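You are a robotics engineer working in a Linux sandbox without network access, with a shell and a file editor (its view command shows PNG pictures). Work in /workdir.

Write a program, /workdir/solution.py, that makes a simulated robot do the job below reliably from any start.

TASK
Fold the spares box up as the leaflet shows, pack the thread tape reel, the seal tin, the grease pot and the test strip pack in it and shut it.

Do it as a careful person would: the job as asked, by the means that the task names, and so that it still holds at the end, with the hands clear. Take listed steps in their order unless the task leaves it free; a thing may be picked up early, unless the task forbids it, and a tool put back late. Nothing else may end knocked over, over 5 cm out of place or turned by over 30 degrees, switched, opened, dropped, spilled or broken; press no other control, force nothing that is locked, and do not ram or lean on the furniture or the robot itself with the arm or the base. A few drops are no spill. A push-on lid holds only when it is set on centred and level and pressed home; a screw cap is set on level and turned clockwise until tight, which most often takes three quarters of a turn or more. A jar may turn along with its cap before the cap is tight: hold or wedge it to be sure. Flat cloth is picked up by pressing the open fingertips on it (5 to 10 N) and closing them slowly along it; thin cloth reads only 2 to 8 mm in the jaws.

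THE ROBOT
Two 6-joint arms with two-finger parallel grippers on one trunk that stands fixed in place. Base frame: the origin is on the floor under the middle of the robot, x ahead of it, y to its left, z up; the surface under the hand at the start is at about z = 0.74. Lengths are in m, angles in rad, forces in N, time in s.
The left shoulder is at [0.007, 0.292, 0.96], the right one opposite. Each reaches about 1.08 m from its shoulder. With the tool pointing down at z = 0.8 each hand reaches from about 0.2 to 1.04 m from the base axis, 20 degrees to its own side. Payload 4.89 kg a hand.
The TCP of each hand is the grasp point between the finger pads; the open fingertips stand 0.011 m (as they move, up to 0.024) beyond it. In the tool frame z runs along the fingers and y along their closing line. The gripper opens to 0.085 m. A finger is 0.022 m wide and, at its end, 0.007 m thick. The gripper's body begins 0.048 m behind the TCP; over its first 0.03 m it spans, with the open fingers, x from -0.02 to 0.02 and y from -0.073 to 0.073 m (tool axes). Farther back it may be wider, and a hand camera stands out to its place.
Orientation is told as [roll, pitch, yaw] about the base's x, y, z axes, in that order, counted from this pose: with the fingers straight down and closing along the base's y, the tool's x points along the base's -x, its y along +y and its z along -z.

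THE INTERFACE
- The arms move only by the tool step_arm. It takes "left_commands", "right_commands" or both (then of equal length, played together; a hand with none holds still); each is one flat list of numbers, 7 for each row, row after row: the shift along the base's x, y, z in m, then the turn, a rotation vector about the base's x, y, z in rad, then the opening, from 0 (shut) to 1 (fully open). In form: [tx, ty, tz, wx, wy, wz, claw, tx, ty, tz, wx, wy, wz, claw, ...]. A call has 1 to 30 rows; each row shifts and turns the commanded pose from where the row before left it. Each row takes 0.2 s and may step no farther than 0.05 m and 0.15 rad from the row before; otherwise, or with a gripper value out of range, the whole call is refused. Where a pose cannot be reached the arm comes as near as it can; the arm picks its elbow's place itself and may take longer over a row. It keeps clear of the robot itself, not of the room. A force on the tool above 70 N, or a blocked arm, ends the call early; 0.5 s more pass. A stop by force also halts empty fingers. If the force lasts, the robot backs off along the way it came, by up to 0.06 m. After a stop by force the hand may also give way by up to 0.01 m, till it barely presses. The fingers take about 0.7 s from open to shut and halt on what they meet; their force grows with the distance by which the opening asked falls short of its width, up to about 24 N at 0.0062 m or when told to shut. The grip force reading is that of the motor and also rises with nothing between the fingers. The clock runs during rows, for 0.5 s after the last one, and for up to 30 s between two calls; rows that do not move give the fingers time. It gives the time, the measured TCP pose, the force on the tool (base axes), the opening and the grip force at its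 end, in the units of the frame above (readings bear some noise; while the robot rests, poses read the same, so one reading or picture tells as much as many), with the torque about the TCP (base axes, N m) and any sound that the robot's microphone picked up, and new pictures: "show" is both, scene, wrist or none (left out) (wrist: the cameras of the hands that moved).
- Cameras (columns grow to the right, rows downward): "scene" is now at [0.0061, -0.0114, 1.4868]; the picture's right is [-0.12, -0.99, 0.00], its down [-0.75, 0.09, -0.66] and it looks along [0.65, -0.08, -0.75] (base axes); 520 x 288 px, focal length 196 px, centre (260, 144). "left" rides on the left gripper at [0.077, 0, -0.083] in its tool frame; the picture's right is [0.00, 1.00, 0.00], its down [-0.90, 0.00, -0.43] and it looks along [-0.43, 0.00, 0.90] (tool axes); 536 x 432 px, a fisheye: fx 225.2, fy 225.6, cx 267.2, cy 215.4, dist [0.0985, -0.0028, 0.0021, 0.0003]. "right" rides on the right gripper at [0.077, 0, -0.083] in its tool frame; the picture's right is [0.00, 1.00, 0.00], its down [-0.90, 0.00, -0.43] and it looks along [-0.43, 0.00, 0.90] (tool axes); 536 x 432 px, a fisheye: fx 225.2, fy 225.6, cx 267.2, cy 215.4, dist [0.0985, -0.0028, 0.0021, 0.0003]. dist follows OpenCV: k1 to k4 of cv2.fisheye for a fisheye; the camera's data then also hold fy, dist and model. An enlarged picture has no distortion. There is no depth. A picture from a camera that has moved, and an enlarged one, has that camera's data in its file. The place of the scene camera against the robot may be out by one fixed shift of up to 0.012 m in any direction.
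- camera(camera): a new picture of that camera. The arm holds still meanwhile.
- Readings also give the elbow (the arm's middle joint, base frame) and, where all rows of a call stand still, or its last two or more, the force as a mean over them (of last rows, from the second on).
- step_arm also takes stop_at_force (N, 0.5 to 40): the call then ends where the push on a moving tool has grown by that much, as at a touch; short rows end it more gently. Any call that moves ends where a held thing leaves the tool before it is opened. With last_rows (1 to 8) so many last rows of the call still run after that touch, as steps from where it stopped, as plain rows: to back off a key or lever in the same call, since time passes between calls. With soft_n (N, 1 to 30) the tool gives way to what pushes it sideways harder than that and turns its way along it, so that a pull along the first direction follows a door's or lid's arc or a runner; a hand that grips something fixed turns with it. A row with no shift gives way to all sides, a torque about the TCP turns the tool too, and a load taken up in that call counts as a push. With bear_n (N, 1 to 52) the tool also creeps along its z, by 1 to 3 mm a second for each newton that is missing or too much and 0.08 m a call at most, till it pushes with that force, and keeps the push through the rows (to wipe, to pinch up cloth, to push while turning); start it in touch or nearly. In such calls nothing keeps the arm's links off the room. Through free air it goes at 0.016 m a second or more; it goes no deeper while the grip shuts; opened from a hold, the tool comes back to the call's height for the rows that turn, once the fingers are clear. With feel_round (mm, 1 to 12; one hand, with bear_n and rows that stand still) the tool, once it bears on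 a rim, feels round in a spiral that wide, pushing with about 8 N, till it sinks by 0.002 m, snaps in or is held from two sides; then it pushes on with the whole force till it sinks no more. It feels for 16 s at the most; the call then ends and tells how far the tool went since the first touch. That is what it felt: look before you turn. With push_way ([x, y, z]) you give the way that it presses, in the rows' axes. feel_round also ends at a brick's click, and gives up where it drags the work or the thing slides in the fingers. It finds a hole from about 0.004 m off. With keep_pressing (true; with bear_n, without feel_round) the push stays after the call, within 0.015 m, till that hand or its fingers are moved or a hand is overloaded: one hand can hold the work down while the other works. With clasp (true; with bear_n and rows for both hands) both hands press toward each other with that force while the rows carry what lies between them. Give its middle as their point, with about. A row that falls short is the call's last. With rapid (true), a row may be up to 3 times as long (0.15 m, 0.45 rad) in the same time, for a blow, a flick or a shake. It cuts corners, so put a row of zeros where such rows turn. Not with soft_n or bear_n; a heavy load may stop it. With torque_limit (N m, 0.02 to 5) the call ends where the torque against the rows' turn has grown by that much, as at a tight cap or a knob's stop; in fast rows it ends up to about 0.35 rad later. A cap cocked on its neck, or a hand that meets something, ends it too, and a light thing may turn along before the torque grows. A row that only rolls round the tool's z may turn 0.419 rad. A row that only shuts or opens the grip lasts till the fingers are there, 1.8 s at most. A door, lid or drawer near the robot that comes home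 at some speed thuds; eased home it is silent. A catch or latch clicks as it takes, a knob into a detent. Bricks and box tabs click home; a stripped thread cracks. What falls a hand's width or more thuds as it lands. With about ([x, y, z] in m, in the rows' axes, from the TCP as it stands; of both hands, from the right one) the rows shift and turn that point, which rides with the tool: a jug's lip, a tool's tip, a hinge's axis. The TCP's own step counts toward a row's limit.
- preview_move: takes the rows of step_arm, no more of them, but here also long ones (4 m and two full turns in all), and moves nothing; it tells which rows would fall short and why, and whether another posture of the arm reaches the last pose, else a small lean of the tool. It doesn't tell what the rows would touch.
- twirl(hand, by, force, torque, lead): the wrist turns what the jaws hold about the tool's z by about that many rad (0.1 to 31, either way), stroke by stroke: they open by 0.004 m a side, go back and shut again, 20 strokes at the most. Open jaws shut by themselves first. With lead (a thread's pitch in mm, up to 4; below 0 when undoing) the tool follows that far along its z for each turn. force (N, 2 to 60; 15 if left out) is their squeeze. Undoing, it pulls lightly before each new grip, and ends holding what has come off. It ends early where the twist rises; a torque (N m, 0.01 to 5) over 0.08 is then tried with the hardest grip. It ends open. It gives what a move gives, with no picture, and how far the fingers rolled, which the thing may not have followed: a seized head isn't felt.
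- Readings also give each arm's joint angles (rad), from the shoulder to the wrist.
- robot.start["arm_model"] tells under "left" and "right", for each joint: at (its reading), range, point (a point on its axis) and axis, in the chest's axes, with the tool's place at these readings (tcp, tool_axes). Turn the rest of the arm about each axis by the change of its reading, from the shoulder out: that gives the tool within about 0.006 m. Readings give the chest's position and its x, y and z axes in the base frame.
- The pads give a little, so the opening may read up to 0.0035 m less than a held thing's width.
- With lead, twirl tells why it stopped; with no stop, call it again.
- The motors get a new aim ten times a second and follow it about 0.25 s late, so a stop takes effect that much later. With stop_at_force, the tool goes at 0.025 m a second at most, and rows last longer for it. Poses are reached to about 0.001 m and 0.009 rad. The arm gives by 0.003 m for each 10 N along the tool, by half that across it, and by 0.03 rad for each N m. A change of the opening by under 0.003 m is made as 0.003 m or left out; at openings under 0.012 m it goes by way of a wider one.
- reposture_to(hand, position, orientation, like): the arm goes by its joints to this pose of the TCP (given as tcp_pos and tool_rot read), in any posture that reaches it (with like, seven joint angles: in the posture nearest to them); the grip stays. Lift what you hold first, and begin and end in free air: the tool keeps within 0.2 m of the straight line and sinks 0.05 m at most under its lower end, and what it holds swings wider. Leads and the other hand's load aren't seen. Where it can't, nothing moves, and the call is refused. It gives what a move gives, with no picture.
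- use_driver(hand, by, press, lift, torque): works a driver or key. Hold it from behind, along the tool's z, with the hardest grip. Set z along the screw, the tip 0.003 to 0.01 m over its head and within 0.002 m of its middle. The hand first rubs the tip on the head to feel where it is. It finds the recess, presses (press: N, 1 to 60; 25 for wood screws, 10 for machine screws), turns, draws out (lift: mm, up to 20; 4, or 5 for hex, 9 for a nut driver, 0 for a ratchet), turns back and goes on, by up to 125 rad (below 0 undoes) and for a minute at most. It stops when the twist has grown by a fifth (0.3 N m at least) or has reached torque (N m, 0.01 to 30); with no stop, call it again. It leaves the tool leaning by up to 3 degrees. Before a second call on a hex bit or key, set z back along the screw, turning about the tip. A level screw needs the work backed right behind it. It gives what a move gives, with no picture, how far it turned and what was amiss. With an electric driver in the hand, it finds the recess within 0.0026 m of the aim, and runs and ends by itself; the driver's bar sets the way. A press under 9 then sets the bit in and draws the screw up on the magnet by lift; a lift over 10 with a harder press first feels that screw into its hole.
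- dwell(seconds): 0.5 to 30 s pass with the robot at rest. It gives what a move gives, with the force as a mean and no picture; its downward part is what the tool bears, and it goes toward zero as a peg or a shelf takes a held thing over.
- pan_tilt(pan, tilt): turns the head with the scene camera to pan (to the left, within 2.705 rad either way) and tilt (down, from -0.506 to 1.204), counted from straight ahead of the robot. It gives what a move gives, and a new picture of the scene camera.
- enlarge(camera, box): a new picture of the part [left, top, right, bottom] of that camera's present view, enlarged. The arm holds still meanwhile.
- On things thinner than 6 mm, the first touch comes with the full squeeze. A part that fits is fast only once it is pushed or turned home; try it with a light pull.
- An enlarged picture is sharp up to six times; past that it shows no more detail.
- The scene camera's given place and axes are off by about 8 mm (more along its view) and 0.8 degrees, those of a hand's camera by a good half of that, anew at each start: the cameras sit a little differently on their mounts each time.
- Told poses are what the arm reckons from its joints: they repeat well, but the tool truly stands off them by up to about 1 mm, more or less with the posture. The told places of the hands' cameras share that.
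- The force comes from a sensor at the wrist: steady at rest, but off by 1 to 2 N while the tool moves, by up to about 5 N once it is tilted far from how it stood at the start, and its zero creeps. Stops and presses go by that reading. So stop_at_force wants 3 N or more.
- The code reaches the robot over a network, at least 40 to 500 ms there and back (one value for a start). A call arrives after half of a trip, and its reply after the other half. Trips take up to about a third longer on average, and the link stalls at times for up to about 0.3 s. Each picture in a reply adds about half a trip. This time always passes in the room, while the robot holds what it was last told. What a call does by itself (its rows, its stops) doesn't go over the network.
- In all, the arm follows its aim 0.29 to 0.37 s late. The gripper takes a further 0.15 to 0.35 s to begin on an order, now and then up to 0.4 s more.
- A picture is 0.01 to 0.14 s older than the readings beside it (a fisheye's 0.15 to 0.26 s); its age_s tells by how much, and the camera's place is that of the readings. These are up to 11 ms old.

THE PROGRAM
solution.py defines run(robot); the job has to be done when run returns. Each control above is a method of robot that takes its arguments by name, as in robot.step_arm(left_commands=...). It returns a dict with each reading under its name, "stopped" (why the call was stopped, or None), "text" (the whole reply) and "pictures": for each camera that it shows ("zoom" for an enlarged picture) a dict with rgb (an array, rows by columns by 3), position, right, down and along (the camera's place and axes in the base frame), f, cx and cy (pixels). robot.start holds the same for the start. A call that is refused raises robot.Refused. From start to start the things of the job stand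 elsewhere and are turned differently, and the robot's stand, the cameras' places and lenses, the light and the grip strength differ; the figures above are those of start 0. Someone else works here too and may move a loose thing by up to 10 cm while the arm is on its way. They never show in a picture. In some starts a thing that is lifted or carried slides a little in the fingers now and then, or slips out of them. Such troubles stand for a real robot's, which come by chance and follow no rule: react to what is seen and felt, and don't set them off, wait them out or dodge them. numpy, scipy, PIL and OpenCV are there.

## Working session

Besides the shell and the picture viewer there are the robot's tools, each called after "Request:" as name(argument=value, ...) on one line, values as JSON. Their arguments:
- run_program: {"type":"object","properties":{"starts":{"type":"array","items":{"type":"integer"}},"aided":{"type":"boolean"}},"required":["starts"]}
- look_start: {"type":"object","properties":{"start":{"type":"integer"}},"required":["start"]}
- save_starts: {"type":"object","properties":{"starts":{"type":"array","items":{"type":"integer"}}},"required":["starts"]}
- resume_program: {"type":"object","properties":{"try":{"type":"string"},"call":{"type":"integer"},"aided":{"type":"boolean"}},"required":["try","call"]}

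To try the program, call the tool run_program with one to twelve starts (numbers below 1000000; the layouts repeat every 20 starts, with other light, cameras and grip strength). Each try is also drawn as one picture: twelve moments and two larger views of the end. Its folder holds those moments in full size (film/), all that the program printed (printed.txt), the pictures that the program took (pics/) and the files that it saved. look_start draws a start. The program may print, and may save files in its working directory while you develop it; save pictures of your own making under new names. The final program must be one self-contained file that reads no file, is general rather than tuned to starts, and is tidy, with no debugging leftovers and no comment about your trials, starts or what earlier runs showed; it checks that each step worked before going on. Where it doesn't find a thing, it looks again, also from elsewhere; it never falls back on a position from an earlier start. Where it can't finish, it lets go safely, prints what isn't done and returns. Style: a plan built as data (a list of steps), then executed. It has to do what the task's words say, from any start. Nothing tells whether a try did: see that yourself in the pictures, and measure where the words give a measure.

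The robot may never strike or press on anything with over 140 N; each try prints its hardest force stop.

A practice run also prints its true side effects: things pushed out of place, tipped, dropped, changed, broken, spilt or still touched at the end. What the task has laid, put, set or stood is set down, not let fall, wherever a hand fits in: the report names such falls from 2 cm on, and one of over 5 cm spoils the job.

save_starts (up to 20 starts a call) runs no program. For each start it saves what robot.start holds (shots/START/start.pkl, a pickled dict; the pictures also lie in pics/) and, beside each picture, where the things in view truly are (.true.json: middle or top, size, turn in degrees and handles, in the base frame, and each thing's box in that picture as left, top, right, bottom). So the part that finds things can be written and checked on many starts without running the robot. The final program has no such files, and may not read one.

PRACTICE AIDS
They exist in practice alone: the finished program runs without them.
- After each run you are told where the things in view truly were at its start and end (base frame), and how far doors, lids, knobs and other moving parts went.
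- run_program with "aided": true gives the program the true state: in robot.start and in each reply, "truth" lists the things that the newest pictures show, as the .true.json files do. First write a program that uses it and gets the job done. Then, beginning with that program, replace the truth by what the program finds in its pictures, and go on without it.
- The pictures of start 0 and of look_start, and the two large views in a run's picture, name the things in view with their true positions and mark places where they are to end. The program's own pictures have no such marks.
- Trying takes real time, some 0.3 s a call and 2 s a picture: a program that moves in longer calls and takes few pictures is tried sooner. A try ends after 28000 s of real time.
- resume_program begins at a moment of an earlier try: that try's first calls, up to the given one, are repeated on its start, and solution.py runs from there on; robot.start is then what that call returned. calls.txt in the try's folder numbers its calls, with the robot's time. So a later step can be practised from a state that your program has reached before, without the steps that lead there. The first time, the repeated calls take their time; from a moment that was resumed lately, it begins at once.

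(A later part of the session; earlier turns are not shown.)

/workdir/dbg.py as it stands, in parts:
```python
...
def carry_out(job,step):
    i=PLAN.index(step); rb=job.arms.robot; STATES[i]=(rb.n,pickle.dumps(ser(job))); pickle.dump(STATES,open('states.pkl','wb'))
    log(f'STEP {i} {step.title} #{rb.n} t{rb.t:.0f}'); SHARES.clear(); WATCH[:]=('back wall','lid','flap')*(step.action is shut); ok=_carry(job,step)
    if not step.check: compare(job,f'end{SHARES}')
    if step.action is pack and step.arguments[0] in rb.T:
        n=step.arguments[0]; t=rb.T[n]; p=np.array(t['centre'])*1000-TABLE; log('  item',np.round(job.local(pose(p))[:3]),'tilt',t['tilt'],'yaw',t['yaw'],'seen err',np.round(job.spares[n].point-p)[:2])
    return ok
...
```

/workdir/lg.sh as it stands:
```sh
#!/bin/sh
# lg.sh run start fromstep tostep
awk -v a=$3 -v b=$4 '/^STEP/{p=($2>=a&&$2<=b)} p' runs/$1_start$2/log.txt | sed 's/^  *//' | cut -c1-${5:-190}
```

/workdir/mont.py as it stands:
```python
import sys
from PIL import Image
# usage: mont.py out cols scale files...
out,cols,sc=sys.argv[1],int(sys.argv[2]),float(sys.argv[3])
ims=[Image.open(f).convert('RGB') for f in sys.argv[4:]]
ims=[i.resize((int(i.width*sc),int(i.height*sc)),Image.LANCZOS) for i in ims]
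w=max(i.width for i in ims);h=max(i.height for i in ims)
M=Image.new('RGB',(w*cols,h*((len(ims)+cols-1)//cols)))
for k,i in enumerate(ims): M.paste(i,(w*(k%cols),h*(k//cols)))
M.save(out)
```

Request:
run_program(starts=[202,209,218,304,305,306,313,314], aided=true)

```text
start 202: the program ran to its end; ended at 701 s after 476 calls; force stops 0; side effects: none; picture: runs/054_start202/film.png
truly, at the start (base frame, m): spares box middle [0.604, -0.03, 0.741], turned -102.0 degrees; thread tape reel middle [0.752, -0.375, 0.752], turned 89.0 degrees; spares box inside top [0.605, -0.031, 0.743], turned -102.0 degrees; seal tin middle [0.754, -0.28, 0.753], turned 89.0 degrees; grease pot middle [0.652, -0.373, 0.753], turned 89.0 degrees; test strip pack middle [0.649, -0.278, 0.752], turned 89.0 degrees; spares box front wall middle [0.511, -0.01, 0.741], turned to -0.0 degrees (shut 90.0, open 0.0); spares box wall top middle [0.484, -0.005, 0.741], turned to -0.0 degrees (shut 90.0, open 0.0); spares box inner wall middle [0.458, 0.001, 0.741], turned to 0.0 degrees (shut 90.0, open 0.0); spares box left side middle [0.626, 0.072, 0.741], turned to -0.0 degrees (shut 90.0, open 0.0); spares box left front ear middle [0.53, 0.093, 0.741], turned to -0.0 degrees (shut 90.0, open 0.0); spares box right side middle [0.582, -0.133, 0.741], turned to -0.0 degrees (shut 90.0, open 0.0); spares box right front ear middle [0.487, -0.113, 0.741], turned to -0.0 degrees (shut 90.0, open 0.0); spares box back wall middle [0.697, -0.05, 0.741], turned to -0.0 degrees (shut 90.0, open 0.0); spares box left back ear middle [0.718, 0.052, 0.741], turned to 0.0 degrees (shut 90.0, open 0.0); spares box right back ear middle [0.674, -0.153, 0.741], turned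 to 0.0 degrees (shut 90.0, open 0.0)
truly, at the end (base frame, m): spares box wall top middle [0.589, 0.002, 0.788], turned to 92.4 degrees (shut 90.0, open 0.0); spares box front wall middle [0.589, -0.001, 0.765], turned to 89.4 degrees (shut 90.0, open 0.0); spares box inner wall middle [0.589, 0.006, 0.765], turned to 86.7 degrees (shut 90.0, open 0.0); spares box lid flap middle [0.589, 0.011, 0.766], turned to 85.6 degrees (shut 90.0, open 0.0); spares box left front ear middle [0.537, 0.005, 0.765], turned to 89.6 degrees (shut 90.0, open 0.0); spares box lid middle [0.593, 0.078, 0.787], turned to 94.1 degrees (shut 90.0, open 0.0); spares box right side middle [0.674, 0.066, 0.765], turned to 89.6 degrees (shut 90.0, open 0.0); spares box right lid wing middle [0.669, 0.071, 0.769], turned to 93.9 degrees (shut 90.0, open 0.0); spares box left side middle [0.511, 0.075, 0.765], turned to 89.6 degrees (shut 90.0, open 0.0); spares box left lid wing middle [0.517, 0.08, 0.769], turned to 92.4 degrees (shut 90.0, open 0.0); goods tray middle [0.683, -0.324, 0.745], turned 89.0 degrees; red tea towel middle [0.836, 0.426, 0.762], its own corners [[0.876, 0.408, 0.741], [0.931, 0.339, 0.784], [0.776, 0.401, 0.741], [0.836, 0.543, 0.741]], 21% lying open; spares box back wall middle [0.597, 0.143, 0.765], turned to 87.5 degrees (shut 90.0, open 0.0)
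truly, parts that move: spares box front wall turns from 90 (shut) to 0 (open) degrees: -0 at the start, -0.1 to 90.7 on the way, 89.4 at the end; spares box wall top turns from 90 (shut) to 0 (open) degrees: -0 at the start, -0 to 94.1 on the way, 92.4 at the end; spares box inner wall turns from 90 (shut) to 0 (open) degrees: 0 at the start, 0 to 123.6 on the way, 86.7 at the end; spares box left side turns from 90 (shut) to 0 (open) degrees: -0 at the start, -0 to 146.3 on the way, 89.6 at the end; spares box left front ear turns from 90 (shut) to 0 (open) degrees: -0 at the start, -27.9 to 141.8 on the way, 89.6 at the end; spares box right side turns from 90 (shut) to 0 (open) degrees: -0 at the start, -0 to 142.9 on the way, 89.6 at the end; spares box right front ear turns from 90 (shut) to 0 (open) degrees: -0 at the start, -18.8 to 141.1 on the way, 89.6 at the end; spares box back wall turns from 90 (shut) to 0 (open) degrees: -0 at the start, -0.5 to 90.7 on the way, 87.5 at the end
fold the near side: the card's edge slipped off the fingers
fold the far wing: the card's edge slipped off the fingers
fold the flap: the flap stands at 117 degrees
fold the flap: the flap stands at 117 degrees
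done 695

start 209: the program ran to its end; ended at 620 s after 403 calls; force stops 0; side effects: none; picture: runs/054_start209/film.png
truly, at the start (base frame, m): spares box middle [0.627, 0.001, 0.741], turned 0.0 degrees; thread tape reel middle [0.667, -0.489, 0.752], turned 63.0 degrees; spares box inside top [0.627, 0.002, 0.743], turned 0.0 degrees; seal tin middle [0.709, -0.404, 0.753], turned 63.0 degrees; grease pot middle [0.577, -0.445, 0.753], turned 63.0 degrees; test strip pack middle [0.615, -0.357, 0.752], turned 63.0 degrees; spares box left front ear middle [0.522, -0.096, 0.741], turned to -0.0 degrees (shut 90.0, open 0.0); spares box left side middle [0.522, 0.001, 0.741], turned to -0.0 degrees (shut 90.0, open 0.0); spares box front wall middle [0.627, -0.095, 0.741], turned to -0.0 degrees (shut 90.0, open 0.0); spares box wall top middle [0.627, -0.121, 0.741], turned to -0.0 degrees (shut 90.0, open 0.0); spares box inner wall middle [0.626, -0.148, 0.741], turned to 0.0 degrees (shut 90.0, open 0.0); spares box left back ear middle [0.523, 0.096, 0.741], turned to 0.0 degrees (shut 90.0, open 0.0); spares box back wall middle [0.628, 0.096, 0.741], turned to -0.0 degrees (shut 90.0, open 0.0); spares box right front ear middle [0.732, -0.097, 0.741], turned to -0.0 degrees (shut 90.0, open 0.0); spares box right side middle [0.732, 0.0, 0.741], turned to -0.0 degrees (shut 90.0, open 0.0); spares box right back ear middle [0.732, 0.095, 0.741], turned to 0.0 degrees (shut 90.0, open 0.0)
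truly, at the end (base frame, m): spares box middle [0.619, -0.002, 0.741], turned 1.0 degrees; spares box wall top middle [0.62, -0.07, 0.788], turned to 93.2 degrees (shut 90.0, open 0.0); spares box front wall middle [0.62, -0.074, 0.765], turned to 89.4 degrees (shut 90.0, open 0.0); spares box inner wall middle [0.62, -0.067, 0.765], turned to 85.9 degrees (shut 90.0, open 0.0); spares box lid flap middle [0.62, -0.062, 0.764], turned to 85.1 degrees (shut 90.0, open 0.0); spares box lid middle [0.619, 0.005, 0.786], turned to 94.6 degrees (shut 90.0, open 0.0); spares box right side middle [0.701, -0.001, 0.765], turned to 89.7 degrees (shut 90.0, open 0.0); spares box left side middle [0.537, -0.003, 0.765], turned to 89.7 degrees (shut 90.0, open 0.0); spares box right lid wing middle [0.694, 0.004, 0.768], turned to 95.4 degrees (shut 90.0, open 0.0); spares box left lid wing middle [0.543, 0.002, 0.768], turned to 92.6 degrees (shut 90.0, open 0.0); goods tray middle [0.627, -0.413, 0.745], turned 63.0 degrees; spares box back wall middle [0.618, 0.071, 0.765], turned to 87.6 degrees (shut 90.0, open 0.0); red tea towel middle [0.836, 0.476, 0.762], its own corners [[0.876, 0.458, 0.741], [0.931, 0.389, 0.784], [0.776, 0.451, 0.741], [0.836, 0.593, 0.741]], 21% lying open; box leaflet middle [1.005, -0.048, 0.873], turned -89.0 degrees
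truly, parts that move: spares box left front ear turns from 90 (shut) to 0 (open) degrees: -0 at the start, -25.9 to 141.1 on the way, 89.6 at the end; spares box left side turns from 90 (shut) to 0 (open) degrees: -0 at the start, -0 to 145.4 on the way, 89.7 at the end; spares box front wall turns from 90 (shut) to 0 (open) degrees: -0 at the start, -0 to 90.6 on the way, 89.4 at the end; spares box wall top turns from 90 (shut) to 0 (open) degrees: -0 at the start, -0 to 94.6 on the way, 93.2 at the end; spares box inner wall turns from 90 (shut) to 0 (open) degrees: 0 at the start, -0.1 to 124.2 on the way, 85.9 at the end; spares box left back ear turns from 90 (shut) to 0 (open) degrees: 0 at the start, -25.9 to 162.4 on the way, 90.7 at the end; spares box back wall turns from 90 (shut) to 0 (open) degrees: -0 at the start, -0.7 to 90.8 on the way, 87.6 at the end; spares box right front ear turns from 90 (shut) to 0 (open) degrees: -0 at the start, -18.3 to 141 on the way, 89.6 at the end
pack the grease pot: the grease pot is not in the hand
done 613

start 218: the program ran to its end; ended at 641 s after 411 calls; force stops 0; side effects: none; picture: runs/054_start218/film.png
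truly, at the start (base frame, m): spares box middle [0.698, -0.012, 0.741], turned -66.0 degrees; thread tape reel middle [0.744, -0.413, 0.752], turned 67.0 degrees; spares box inside top [0.7, -0.012, 0.743], turned -66.0 degrees; seal tin middle [0.781, -0.325, 0.753], turned 67.0 degrees; grease pot middle [0.652, -0.373, 0.753], turned 67.0 degrees; test strip pack middle [0.685, -0.284, 0.752], turned 67.0 degrees; spares box left front ear middle [0.567, 0.045, 0.741], turned to -0.0 degrees (shut 90.0, open 0.0); spares box left side middle [0.656, 0.084, 0.741], turned to -0.0 degrees (shut 90.0, open 0.0); spares box front wall middle [0.611, -0.051, 0.741], turned to -0.0 degrees (shut 90.0, open 0.0); spares box wall top middle [0.586, -0.061, 0.741], turned to -0.0 degrees (shut 90.0, open 0.0); spares box inner wall middle [0.562, -0.072, 0.741], turned to 0.0 degrees (shut 90.0, open 0.0); spares box left back ear middle [0.743, 0.122, 0.741], turned to 0.0 degrees (shut 90.0, open 0.0); goods tray middle [0.699, -0.339, 0.745], turned 67.0 degrees; spares box back wall middle [0.786, 0.026, 0.741], turned to -0.0 degrees (shut 90.0, open 0.0); spares box right front ear middle [0.651, -0.148, 0.741], turned to -0.0 degrees (shut 90.0, open 0.0); spares box left lid wing middle [0.833, 0.15, 0.741], turned to 0.0 degrees (shut 90.0, open 0.0)
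truly, at the end (base frame, m): spares box middle [0.621, 0.045, 0.741], turned 0.0 degrees; spares box wall top middle [0.621, -0.023, 0.788], turned to 92.9 degrees (shut 90.0, open 0.0); spares box front wall middle [0.621, -0.026, 0.765], turned to 89.4 degrees (shut 90.0, open 0.0); spares box inner wall middle [0.621, -0.019, 0.765], turned to 86.3 degrees (shut 90.0, open 0.0); spares box lid flap middle [0.621, -0.015, 0.766], turned to 85.6 degrees (shut 90.0, open 0.0); spares box left front ear middle [0.568, -0.023, 0.765], turned to 89.6 degrees (shut 90.0, open 0.0); spares box lid middle [0.621, 0.052, 0.787], turned to 94.1 degrees (shut 90.0, open 0.0); spares box left side middle [0.539, 0.045, 0.765], turned to 89.8 degrees (shut 90.0, open 0.0); spares box left lid wing middle [0.545, 0.05, 0.769], turned to 92.6 degrees (shut 90.0, open 0.0); goods tray middle [0.699, -0.339, 0.745], turned 67.0 degrees; spares box right side middle [0.703, 0.045, 0.765], turned to 89.7 degrees (shut 90.0, open 0.0); spares box back wall middle [0.621, 0.118, 0.765], turned to 87.6 degrees (shut 90.0, open 0.0); red tea towel middle [0.886, 0.525, 0.762], its own corners [[0.927, 0.507, 0.741], [0.981, 0.438, 0.784], [0.826, 0.501, 0.741], [0.887, 0.642, 0.741]], 21% lying open
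truly, parts that move: spares box left front ear turns from 90 (shut) to 0 (open) degrees: -0 at the start, -27.9 to 142.9 on the way, 89.6 at the end; spares box left side turns from 90 (shut) to 0 (open) degrees: -0 at the start, -0 to 146.4 on the way, 89.8 at the end; spares box front wall turns from 90 (shut) to 0 (open) degrees: -0 at the start, -0 to 90.6 on the way, 89.4 at the end; spares box wall top turns from 90 (shut) to 0 (open) degrees: -0 at the start, -0 to 95.1 on the way, 92.9 at the end; spares box inner wall turns from 90 (shut) to 0 (open) degrees: 0 at the start, 0 to 124.4 on the way, 86.3 at the end; spares box left back ear turns from 90 (shut) to 0 (open) degrees: 0 at the start, -27.9 to 162.2 on the way, 90.9 at the end; spares box back wall turns from 90 (shut) to 0 (open) degrees: -0 at the start, -0.9 to 90.8 on the way, 87.6 at the end; spares box right front ear turns from 90 (shut) to 0 (open) degrees: -0 at the start, -20.1 to 137.4 on the way, 89.6 at the end
pack the test strip pack: the test strip pack is not seen at its place in the box
done 635

start 304: the program ran to its end; ended at 675 s after 391 calls; force stops 1, the hardest at 70 N; side effects: none; picture: runs/054_start304/film.png
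truly, at the start (base frame, m): spares box middle [0.605, 0.001, 0.741], turned 52.0 degrees; thread tape reel middle [0.68, -0.27, 0.752], turned -169.0 degrees; spares box inside top [0.604, 0.002, 0.743], turned 52.0 degrees; seal tin middle [0.587, -0.289, 0.753], turned -169.0 degrees; grease pot middle [0.699, -0.368, 0.753], turned -169.0 degrees; test strip pack middle [0.607, -0.392, 0.752], turned -169.0 degrees; spares box back wall middle [0.53, 0.06, 0.741], turned to -0.0 degrees (shut 90.0, open 0.0); spares box right back ear middle [0.595, 0.142, 0.741], turned to 0.0 degrees (shut 90.0, open 0.0); spares box left back ear middle [0.466, -0.023, 0.741], turned to 0.0 degrees (shut 90.0, open 0.0); spares box right side middle [0.67, 0.084, 0.741], turned to -0.0 degrees (shut 90.0, open 0.0); spares box lid middle [0.459, 0.115, 0.741], turned to -0.0 degrees (shut 90.0, open 0.0); spares box left side middle [0.541, -0.082, 0.741], turned to 0.0 degrees (shut 90.0, open 0.0); spares box right lid wing middle [0.515, 0.192, 0.741], turned to 0.0 degrees (shut 90.0, open 0.0); spares box left lid wing middle [0.399, 0.042, 0.741], turned to 0.0 degrees (shut 90.0, open 0.0); spares box front wall middle [0.68, -0.057, 0.741], turned to -0.0 degrees (shut 90.0, open 0.0); spares box wall top middle [0.702, -0.074, 0.741], turned to -0.0 degrees (shut 90.0, open 0.0)
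truly, at the end (base frame, m): spares box middle [0.619, 0.061, 0.741], turned 4.0 degrees; spares box wall top middle [0.623, -0.007, 0.788], turned to 93.4 degrees (shut 90.0, open 0.0); spares box front wall middle [0.624, -0.011, 0.765], turned to 89.4 degrees (shut 90.0, open 0.0); spares box inner wall middle [0.623, -0.003, 0.765], turned to 85.8 degrees (shut 90.0, open 0.0); spares box lid flap middle [0.623, 0.001, 0.764], turned to 85.1 degrees (shut 90.0, open 0.0); spares box lid middle [0.619, 0.068, 0.786], turned to 94.6 degrees (shut 90.0, open 0.0); spares box left side middle [0.538, 0.056, 0.765], turned to 89.7 degrees (shut 90.0, open 0.0); spares box right side middle [0.701, 0.066, 0.765], turned to 89.7 degrees (shut 90.0, open 0.0); spares box left lid wing middle [0.543, 0.061, 0.768], turned to 92.4 degrees (shut 90.0, open 0.0); goods tray middle [0.645, -0.349, 0.745], turned -169.0 degrees; spares box back wall middle [0.614, 0.133, 0.765], turned to 87.8 degrees (shut 90.0, open 0.0); red tea towel middle [0.836, 0.526, 0.762], its own corners [[0.876, 0.508, 0.741], [0.931, 0.439, 0.784], [0.776, 0.501, 0.741], [0.836, 0.643, 0.741]], 21% lying open; box leaflet middle [1.0, -0.034, 0.873], turned -86.0 degrees
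truly, parts that move: spares box back wall turns from 90 (shut) to 0 (open) degrees: -0 at the start, -0.7 to 90.8 on the way, 87.8 at the end; spares box right back ear turns from 90 (shut) to 0 (open) degrees: 0 at the start, -21.5 to 161.4 on the way, 92.2 at the end; spares box left back ear turns from 90 (shut) to 0 (open) degrees: 0 at the start, -27.8 to 161.7 on the way, 92.4 at the end; spares box right side turns from 90 (shut) to 0 (open) degrees: -0 at the start, -0 to 143.9 on the way, 89.7 at the end; spares box lid turns from 90 (shut) to 0 (open) degrees: -0 at the start, -0 to 94.6 on the way, 94.6 at the end; spares box left side turns from 90 (shut) to 0 (open) degrees: 0 at the start, 0 to 146.1 on the way, 89.7 at the end; spares box right lid wing turns from 90 (shut) to 0 (open) degrees: 0 at the start, 0 to 161.2 on the way, 94.4 at the end; spares box left lid wing turns from 90 (shut) to 0 (open) degrees: 0 at the start, 0 to 168.4 on the way, 92.4 at the end
turn the blank square: stopped in row 15 (left hand): the force on the tool passed its limit at 70 N (the readings are from after the stop); the commanded pose is now the measured one
done 667

start 305: the program ran to its end; ended at 705 s after 422 calls; force stops 0; side effects: none; picture: runs/054_start305/film.png
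truly, at the start (base frame, m): spares box middle [0.708, -0.026, 0.741], turned -81.0 degrees; thread tape reel middle [0.746, -0.47, 0.752], turned 5.0 degrees; spares box inside top [0.709, -0.026, 0.743], turned -81.0 degrees; seal tin middle [0.841, -0.462, 0.753], turned 5.0 degrees; grease pot middle [0.737, -0.371, 0.753], turned 5.0 degrees; test strip pack middle [0.831, -0.357, 0.752], turned 5.0 degrees; spares box left front ear middle [0.595, 0.062, 0.741], turned to -0.0 degrees (shut 90.0, open 0.0); spares box left side middle [0.691, 0.077, 0.741], turned to -0.0 degrees (shut 90.0, open 0.0); spares box front wall middle [0.614, -0.042, 0.741], turned to -0.0 degrees (shut 90.0, open 0.0); spares box wall top middle [0.587, -0.046, 0.741], turned to -0.0 degrees (shut 90.0, open 0.0); spares box inner wall middle [0.561, -0.05, 0.741], turned to 0.0 degrees (shut 90.0, open 0.0); spares box left back ear middle [0.784, 0.092, 0.741], turned to 0.0 degrees (shut 90.0, open 0.0); spares box back wall middle [0.802, -0.011, 0.741], turned to -0.0 degrees (shut 90.0, open 0.0); spares box right front ear middle [0.628, -0.146, 0.741], turned to -0.0 degrees (shut 90.0, open 0.0); spares box right side middle [0.724, -0.13, 0.741], turned to -0.0 degrees (shut 90.0, open 0.0); spares box left lid wing middle [0.878, 0.097, 0.741], turned to 0.0 degrees (shut 90.0, open 0.0)
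truly, at the end (base frame, m): spares box middle [0.673, -0.011, 0.741], turned 1.0 degrees; spares box wall top middle [0.674, -0.08, 0.788], turned to 90.9 degrees (shut 90.0, open 0.0); spares box front wall middle [0.674, -0.083, 0.765], turned to 89.4 degrees (shut 90.0, open 0.0); spares box inner wall middle [0.674, -0.076, 0.765], turned to 88.2 degrees (shut 90.0, open 0.0); spares box lid flap middle [0.674, -0.072, 0.765], turned to 85.3 degrees (shut 90.0, open 0.0); spares box lid middle [0.673, -0.004, 0.786], turned to 94.4 degrees (shut 90.0, open 0.0); spares box left side middle [0.591, -0.012, 0.765], turned to 89.6 degrees (shut 90.0, open 0.0); spares box right side middle [0.755, -0.011, 0.765], turned to 89.6 degrees (shut 90.0, open 0.0); spares box left lid wing middle [0.597, -0.007, 0.768], turned to 92.9 degrees (shut 90.0, open 0.0); goods tray middle [0.79, -0.396, 0.745], turned 5.0 degrees; spares box back wall middle [0.672, 0.061, 0.765], turned to 87.5 degrees (shut 90.0, open 0.0); red tea towel middle [0.936, 0.476, 0.762], its own corners [[0.976, 0.458, 0.741], [1.031, 0.389, 0.784], [0.876, 0.451, 0.741], [0.936, 0.593, 0.741]], 21% lying open
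truly, parts that move: spares box left front ear turns from 90 (shut) to 0 (open) degrees: -0 at the start, -22.9 to 144.6 on the way, 89.6 at the end; spares box left side turns from 90 (shut) to 0 (open) degrees: -0 at the start, -0 to 144.4 on the way, 89.6 at the end; spares box front wall turns from 90 (shut) to 0 (open) degrees: -0 at the start, -0.1 to 90.6 on the way, 89.4 at the end; spares box wall top turns from 90 (shut) to 0 (open) degrees: -0 at the start, -0 to 92.5 on the way, 90.9 at the end; spares box inner wall turns from 90 (shut) to 0 (open) degrees: 0 at the start, -0.1 to 123.8 on the way, 88.2 at the end; spares box left back ear turns from 90 (shut) to 0 (open) degrees: 0 at the start, -22.9 to 161 on the way, 90.1 at the end; spares box back wall turns from 90 (shut) to 0 (open) degrees: -0 at the start, -0.2 to 90.7 on the way, 87.5 at the end; spares box right front ear turns from 90 (shut) to 0 (open) degrees: -0 at the start, -15.8 to 138.8 on the way, 89.6 at the end
pack the test strip pack: the test strip pack is not seen at its place in the box
done 698

start 306: the program ran to its end; ended at 694 s after 409 calls; force stops 0; side effects: none; picture: runs/054_start306/film.png
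truly, at the start (base frame, m): spares box middle [0.487, 0.057, 0.741], turned -81.0 degrees; thread tape reel middle [0.434, -0.355, 0.752], turned -44.0 degrees; spares box inside top [0.488, 0.057, 0.743], turned -81.0 degrees; seal tin middle [0.502, -0.421, 0.753], turned -44.0 degrees; grease pot middle [0.503, -0.283, 0.753], turned -44.0 degrees; test strip pack middle [0.575, -0.345, 0.752], turned -44.0 degrees; spares box back wall middle [0.581, 0.071, 0.741], turned to -0.0 degrees (shut 90.0, open 0.0); spares box right back ear middle [0.596, -0.033, 0.741], turned to 0.0 degrees (shut 90.0, open 0.0); spares box right side middle [0.502, -0.047, 0.741], turned to -0.0 degrees (shut 90.0, open 0.0); goods tray middle [0.518, -0.339, 0.745], turned -44.0 degrees; spares box lid middle [0.67, 0.084, 0.741], turned to 0.0 degrees (shut 90.0, open 0.0); spares box right lid wing middle [0.687, -0.009, 0.741], turned to 0.0 degrees (shut 90.0, open 0.0); spares box left back ear middle [0.565, 0.175, 0.741], turned to 0.0 degrees (shut 90.0, open 0.0); spares box left side middle [0.471, 0.161, 0.741], turned to -0.0 degrees (shut 90.0, open 0.0); spares box front wall middle [0.392, 0.043, 0.741], turned to -0.0 degrees (shut 90.0, open 0.0); spares box right front ear middle [0.406, -0.061, 0.741], turned to -0.0 degrees (shut 90.0, open 0.0)
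truly, at the end (base frame, m): spares box middle [0.549, 0.045, 0.741], turned 1.0 degrees; spares box wall top middle [0.55, -0.024, 0.788], turned to 93.2 degrees (shut 90.0, open 0.0); spares box front wall middle [0.55, -0.027, 0.765], turned to 89.4 degrees (shut 90.0, open 0.0); spares box inner wall middle [0.55, -0.02, 0.765], turned to 85.9 degrees (shut 90.0, open 0.0); spares box lid flap middle [0.55, -0.016, 0.766], turned to 85.8 degrees (shut 90.0, open 0.0); spares box lid middle [0.549, 0.052, 0.787], turned to 93.9 degrees (shut 90.0, open 0.0); goods tray middle [0.518, -0.339, 0.745], turned -44.0 degrees; spares box right lid wing middle [0.624, 0.05, 0.769], turned to 95.8 degrees (shut 90.0, open 0.0); spares box left side middle [0.467, 0.043, 0.765], turned to 89.7 degrees (shut 90.0, open 0.0); spares box left lid wing middle [0.473, 0.048, 0.769], turned to 92.2 degrees (shut 90.0, open 0.0); spares box right side middle [0.631, 0.046, 0.765], turned to 89.7 degrees (shut 90.0, open 0.0); spares box back wall middle [0.548, 0.117, 0.765], turned to 87.5 degrees (shut 90.0, open 0.0); red tea towel middle [0.736, 0.525, 0.762], its own corners [[0.777, 0.507, 0.741], [0.831, 0.438, 0.784], [0.676, 0.501, 0.741], [0.737, 0.642, 0.741]], 21% lying open; box leaflet middle [0.951, 0.031, 0.873], turned -80.0 degrees
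truly, parts that move: spares box back wall turns from 90 (shut) to 0 (open) degrees: -0 at the start, -0.7 to 90.7 on the way, 87.5 at the end; spares box right back ear turns from 90 (shut) to 0 (open) degrees: 0 at the start, -17.8 to 161.1 on the way, 90.6 at the end; spares box right side turns from 90 (shut) to 0 (open) degrees: -0 at the start, -0 to 142.5 on the way, 89.7 at the end; spares box lid turns from 90 (shut) to 0 (open) degrees: 0 at the start, -0.1 to 93.9 on the way, 93.9 at the end; spares box right lid wing turns from 90 (shut) to 0 (open) degrees: 0 at the start, 0 to 163.4 on the way, 95.8 at the end; spares box left back ear turns from 90 (shut) to 0 (open) degrees: 0 at the start, -22.7 to 160.4 on the way, 90.7 at the end; spares box left side turns from 90 (shut) to 0 (open) degrees: -0 at the start, -0 to 144.3 on the way, 89.7 at the end; spares box front wall turns from 90 (shut) to 0 (open) degrees: -0 at the start, -0 to 90.6 on the way, 89.4 at the end
pack the grease pot: the grease pot is not in the hand
done 686

start 313: the program ran to its end; ended at 614 s after 393 calls; force stops 0; side effects: none; picture: runs/054_start313/film.png
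truly, at the start (base frame, m): spares box middle [0.657, -0.073, 0.741], turned -43.0 degrees; thread tape reel middle [0.704, -0.326, 0.752], turned -134.0 degrees; spares box inside top [0.659, -0.071, 0.743], turned -43.0 degrees; seal tin middle [0.638, -0.394, 0.753], turned -134.0 degrees; grease pot middle [0.776, -0.396, 0.753], turned -134.0 degrees; test strip pack middle [0.713, -0.467, 0.752], turned -134.0 degrees; spares box left side middle [0.58, -0.002, 0.741], turned to 0.0 degrees (shut 90.0, open 0.0); spares box left back ear middle [0.644, 0.068, 0.741], turned to 0.0 degrees (shut 90.0, open 0.0); spares box left front ear middle [0.514, -0.074, 0.741], turned to -0.0 degrees (shut 90.0, open 0.0); spares box back wall middle [0.722, -0.003, 0.741], turned to -0.0 degrees (shut 90.0, open 0.0); spares box left lid wing middle [0.715, 0.13, 0.741], turned to 0.0 degrees (shut 90.0, open 0.0); spares box front wall middle [0.593, -0.143, 0.741], turned to -0.0 degrees (shut 90.0, open 0.0); spares box wall top middle [0.575, -0.163, 0.741], turned to -0.0 degrees (shut 90.0, open 0.0); spares box lid middle [0.783, 0.064, 0.741], turned to 0.0 degrees (shut 90.0, open 0.0); spares box inner wall middle [0.557, -0.182, 0.741], turned to 0.0 degrees (shut 90.0, open 0.0); goods tray middle [0.719, -0.411, 0.745], turned -134.0 degrees
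truly, at the end (base frame, m): spares box middle [0.676, 0.002, 0.741], turned 1.0 degrees; spares box wall top middle [0.677, -0.066, 0.788], turned to 93.2 degrees (shut 90.0, open 0.0); spares box front wall middle [0.678, -0.07, 0.765], turned to 89.4 degrees (shut 90.0, open 0.0); spares box inner wall middle [0.677, -0.063, 0.765], turned to 85.9 degrees (shut 90.0, open 0.0); spares box lid flap middle [0.677, -0.058, 0.764], turned to 85.1 degrees (shut 90.0, open 0.0); spares box lid middle [0.676, 0.009, 0.786], turned to 94.6 degrees (shut 90.0, open 0.0); spares box left side middle [0.595, 0.001, 0.765], turned to 89.8 degrees (shut 90.0, open 0.0); spares box left lid wing middle [0.6, 0.006, 0.768], turned to 93.0 degrees (shut 90.0, open 0.0); spares box right side middle [0.758, 0.003, 0.765], turned to 89.7 degrees (shut 90.0, open 0.0); goods tray middle [0.719, -0.411, 0.745], turned -134.0 degrees; spares box back wall middle [0.675, 0.075, 0.765], turned to 87.8 degrees (shut 90.0, open 0.0); red tea towel middle [0.936, 0.426, 0.762], its own corners [[0.976, 0.408, 0.741], [1.031, 0.339, 0.784], [0.876, 0.401, 0.741], [0.936, 0.543, 0.741]], 21% lying open
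truly, parts that move: spares box left side turns from 90 (shut) to 0 (open) degrees: 0 at the start, 0 to 146.6 on the way, 89.8 at the end; spares box left back ear turns from 90 (shut) to 0 (open) degrees: 0 at the start, -27.9 to 159.3 on the way, 91.4 at the end; spares box left front ear turns from 90 (shut) to 0 (open) degrees: -0 at the start, -27.9 to 140.9 on the way, 89.6 at the end; spares box back wall turns from 90 (shut) to 0 (open) degrees: -0 at the start, -0.4 to 90.7 on the way, 87.8 at the end; spares box left lid wing turns from 90 (shut) to 0 (open) degrees: 0 at the start, 0 to 170.2 on the way, 93 at the end; spares box front wall turns from 90 (shut) to 0 (open) degrees: -0 at the start, -0 to 90.6 on the way, 89.4 at the end; spares box wall top turns from 90 (shut) to 0 (open) degrees: -0 at the start, -0 to 95 on the way, 93.2 at the end; spares box lid turns from 90 (shut) to 0 (open) degrees: 0 at the start, 0 to 94.6 on the way, 94.6 at the end
done 608

start 314: the program ran to its end; ended at 576 s after 385 calls; force stops 0; side effects: none; picture: runs/054_start314/film.png
truly, at the start (base frame, m): spares box middle [0.516, 0.036, 0.741], turned -43.0 degrees; thread tape reel middle [0.61, -0.39, 0.752], turned 59.0 degrees; spares box inside top [0.517, 0.037, 0.743], turned -43.0 degrees; seal tin middle [0.658, -0.308, 0.753], turned 59.0 degrees; grease pot middle [0.524, -0.338, 0.753], turned 59.0 degrees; test strip pack middle [0.568, -0.254, 0.752], turned 59.0 degrees; spares box back wall middle [0.581, 0.106, 0.741], turned to -0.0 degrees (shut 90.0, open 0.0); spares box right side middle [0.593, -0.036, 0.741], turned to -0.0 degrees (shut 90.0, open 0.0); spares box right back ear middle [0.658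, 0.034, 0.741], turned to 0.0 degrees (shut 90.0, open 0.0); goods tray middle [0.575, -0.311, 0.745], turned 59.0 degrees; spares box front wall middle [0.452, -0.034, 0.741], turned to -0.0 degrees (shut 90.0, open 0.0); spares box left side middle [0.439, 0.107, 0.741], turned to -0.0 degrees (shut 90.0, open 0.0); spares box right front ear middle [0.527, -0.107, 0.741], turned to -0.0 degrees (shut 90.0, open 0.0); spares box wall top middle [0.433, -0.054, 0.741], turned to -0.0 degrees (shut 90.0, open 0.0); spares box left back ear middle [0.504, 0.177, 0.741], turned to 0.0 degrees (shut 90.0, open 0.0); spares box lid middle [0.642, 0.172, 0.741], turned to 0.0 degrees (shut 90.0, open 0.0)
truly, at the end (base frame, m): spares box middle [0.547, 0.088, 0.741], turned -4.0 degrees; spares box wall top middle [0.542, 0.02, 0.788], turned to 93.2 degrees (shut 90.0, open 0.0); spares box front wall middle [0.542, 0.016, 0.765], turned to 89.4 degrees (shut 90.0, open 0.0); spares box inner wall middle [0.543, 0.023, 0.765], turned to 85.9 degrees (shut 90.0, open 0.0); spares box lid flap middle [0.543, 0.028, 0.765], turned to 85.2 degrees (shut 90.0, open 0.0); spares box left front ear middle [0.49, 0.024, 0.765], turned to 89.6 degrees (shut 90.0, open 0.0); spares box lid middle [0.548, 0.095, 0.786], turned to 94.5 degrees (shut 90.0, open 0.0); spares box left side middle [0.466, 0.094, 0.765], turned to 89.7 degrees (shut 90.0, open 0.0); spares box right side middle [0.629, 0.082, 0.765], turned to 89.7 degrees (shut 90.0, open 0.0); spares box left lid wing middle [0.472, 0.098, 0.768], turned to 92.5 degrees (shut 90.0, open 0.0); spares box right lid wing middle [0.624, 0.087, 0.768], turned to 92.0 degrees (shut 90.0, open 0.0); goods tray middle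 [0.575, -0.311, 0.745], turned 59.0 degrees; red tea towel middle [0.736, 0.526, 0.762], its own corners [[0.776, 0.508, 0.741], [0.831, 0.439, 0.784], [0.676, 0.501, 0.741], [0.736, 0.643, 0.741]], 21% lying open; spares box back wall middle [0.553, 0.16, 0.765], turned to 87.5 degrees (shut 90.0, open 0.0); box leaflet middle [0.961, -0.03, 0.873], turned -89.0 degrees
truly, parts that move: spares box back wall turns from 90 (shut) to 0 (open) degrees: -0 at the start, -0.4 to 90.7 on the way, 87.5 at the end; spares box right side turns from 90 (shut) to 0 (open) degrees: -0 at the start, -0 to 141.8 on the way, 89.7 at the end; spares box right back ear turns from 90 (shut) to 0 (open) degrees: 0 at the start, -15.8 to 162.4 on the way, 90.5 at the end; spares box front wall turns from 90 (shut) to 0 (open) degrees: -0 at the start, -0 to 90.7 on the way, 89.4 at the end; spares box left side turns from 90 (shut) to 0 (open) degrees: -0 at the start, -0 to 145.6 on the way, 89.7 at the end; spares box right front ear turns from 90 (shut) to 0 (open) degrees: -0 at the start, -15.9 to 139.9 on the way, 89.6 at the end; spares box wall top turns from 90 (shut) to 0 (open) degrees: -0 at the start, -0 to 95 on the way, 93.2 at the end; spares box left back ear turns from 90 (shut) to 0 (open) degrees: 0 at the start, -26.2 to 160.8 on the way, 90.5 at the end
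done 570
```

```bash
cd /workdir; for s in 218 305; do ./lg.sh 054 $s 17 17 100 | grep -v -E "stopped|^look|^end"; done; for s in 202 209 218 304 305 306 313 314; do echo $s $(./lg.sh 054 $s 16 20 130 | grep -E "^item" | sed 's/item//; s/tilt 0//; s/yaw [-0-9.]*//; s/seen err//; s/\.//g'); done; ./lg.sh 054 304 1 1 130
```

```text
STEP 17 pack the test strip pack #287 t447
#294 R[61.6,-332.9,7.4] F[0,-1,0] o35.5g8
#296 R[61.4,-333.0,34.8] F[0,0,0] o35.5g9
#300 R[29.0,-21.1,67.2] F[0,0,0] o35.5g9
#302 R[37.2,-19.5,31.0] F[0,0,0] o35.5g8
#303 R[37.1,-19.6,10.3] F[0,0,0] o35.5g8
#323 R[37.6,-18.6,8.3] F[0,0,1] o35.5g7
#325 R[37.6,-18.7,68.4] F[0,0,-1] o35.5g7
#329 R[30.0,-21.4,67.9] F[0,0,0] o35.5g6
#331 R[34.8,-21.4,32.2] F[0,0,0] o35.5g8
#332 R[35.2,-21.6,7.9] F[0,0,1] o35.5g7
item [ 35. -20.  11.] tilt 0 yaw 90.0 seen err [-1. -1.]
STEP 17 pack the test strip pack #289 t482
#296 R[147.3,-365.5,7.3] F[0,0,0] o35.6g8
#298 R[147.0,-365.3,35.2] F[1,0,-1] o35.6g8
#302 R[30.0,-21.5,67.1] F[1,0,0] o35.6g8
#304 R[26.0,-21.5,31.1] F[0,0,0] o35.6g9
#305 R[26.1,-21.6,6.1] F[1,0,-1] o35.6g9
#314 L[1.2,283.6,119.9] F[-2,-2,0] o0.0
#325 R[35.0,-19.1,7.4] F[1,0,0] o35.6g9
#327 R[35.0,-19.2,67.0] F[1,0,-1] o35.6g9
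#331 R[29.9,-21.4,67.0] F[1,0,0] o35.6g8
#333 R[31.4,-21.1,31.6] F[1,0,0] o35.6g9
#334 R[31.8,-21.1,7.6] F[0,0,0] o35.6g9
item [ 31. -20.  11.] tilt 0 yaw -89.0 seen err [1. 0.]
202 [-35 -24 12] [-1 -2] [ 31 -21 11] [0 0] [-28 28 11] [-1 0] [34 31 12] [-0 -1]
209 [-32 -25 12] [-1 -0] [ 29 -21 11] [-0 1] [-30 29 11] [-1 0] [37 32 12] [-1 -0]
218 [-37 -25 12] [ 1 -3] [ 35 -20 11] [-1 -1] [-31 29 11] [-0 -2] [33 32 12] [-0 -2]
304 [-31 -27 12] [-1 -1] [ 31 -22 11] [-3 -0] [-28 28 11] [-1 -1] [35 29 12] [-2 -1]
305 [-38 -27 12] [-1 -1] [ 31 -20 11] [1 0] [-29 30 11] [-0 -1] [33 29 12] [-1 -1]
306 [-34 -27 12] [ 1 -0] [ 28 -19 11] [ 1 -1] [-29 30 11] [ 1 -0] [34 30 12] [ 1 -1]
313 [-35 -27 12] [ 1 -1] [ 30 -21 11] [-0 1] [-28 29 11] [-0 -0] [33 29 12] [-1 0]
314 [-36 -25 12] [-1 -1] [ 31 -21 11] [-2 -1] [-31 29 11] [ 1 -1] [33 29 12] [ 1 -1]
STEP 1 turn the blank square #7 t0
#11 L[-17.5,198.5,4.6] F[0,4,33] o0.0 R[20.4,-93.9,3.2] F[-4,2,22] o0.0
| 12 stopped in row 15 (left hand): the force on the tool passed its limit at 70 N (the readings are from after the stop); the com
#12 L[194.7,184.7,5.3] F[1,1,5] o0.0 R[40.4,-66.3,4.4] F[-1,1,4] o0.0
#16 L[194.6,184.6,5.1] F[1,0,4] o0.0
look[0.04, 0.05, 0.34, 0.22, 0.24, 0.31, 0.22, 0.24] #23 at 651 74 27 err -43.5 -60.5 25.7
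#29 L[-12.1,191.1,4.7] F[-5,2,33] o0.0 R[13.4,-102.1,3.3] F[-7,1,24] o0.0
#30 L[63.4,181.7,4.3] F[-13,9,35] o0.0 R[-85.2,-70.9,3.8] F[10,-6,23] o0.0
end[0.04, 0.05, 0.34, 0.22, 0.24, 0.31, 0.22, 0.24, 0.35, 0.42, 0.45] #32 at 628 68 4 err 4.4 14.7 0.4
```

```bash
cd /workdir && cat > pc.py <<'EOF'
"""pc.py RUNDIR call.. -> picture files of these camera calls"""
import sys,glob
def pics(d):
    calls=[int(l.split()[0]) for l in open(f'runs/{d}/calls.txt') if l.split()[-1] in('camera','enlarge')]
    files=[f for f in sorted(glob.glob(f'runs/{d}/pics/*.png')) if '/000_' not in f]
    return dict(zip(calls,files))
if __name__=='__main__': print(*[pics(sys.argv[1])[int(c)] for c in sys.argv[2:]])
EOF
python3 mont.py v/a.png 4 0.6 $(python3 pc.py 054_start218 295 301) $(python3 pc.py 054_start305 297 303); head -12 t7.py | cut -c1-220
```

```text
exec(open('t6.py').read().split("if __name__")[0])
def S(n,s,p,yaw): return f'|'+(f'{(s.point-p)[0]:.0f},{(s.point-p)[1]:.0f} {s.score:.2f}'+(f' a{wrap(s.yaw-yaw+90,180):.0f}' if 'pack' in n else '') if s else 'none')
t=time.time()
for d in sorted(glob.glob('runs/046*'))+['runs/042_start0']:
    o=d[5:]+' '; H=hovers(d)
    for up in (1,0):
        for n in ITEMS: v,p,yaw,f=H[n,up]; o+=S(n,find_item(v,ITEMS[n],p,110 if up else 25,4 if up else 32),p,yaw)
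        o+='  '
    print(o)
print(time.time()-t)
for d in sorted(glob.glob('runs/046*'))+['runs/042_start0','runs/041_start9']:
    T=truth(int(d.split('start')[1])); v=View(load(sorted(glob.glob(d+'/pics/*zoom.png'))[1]),Camera())
```

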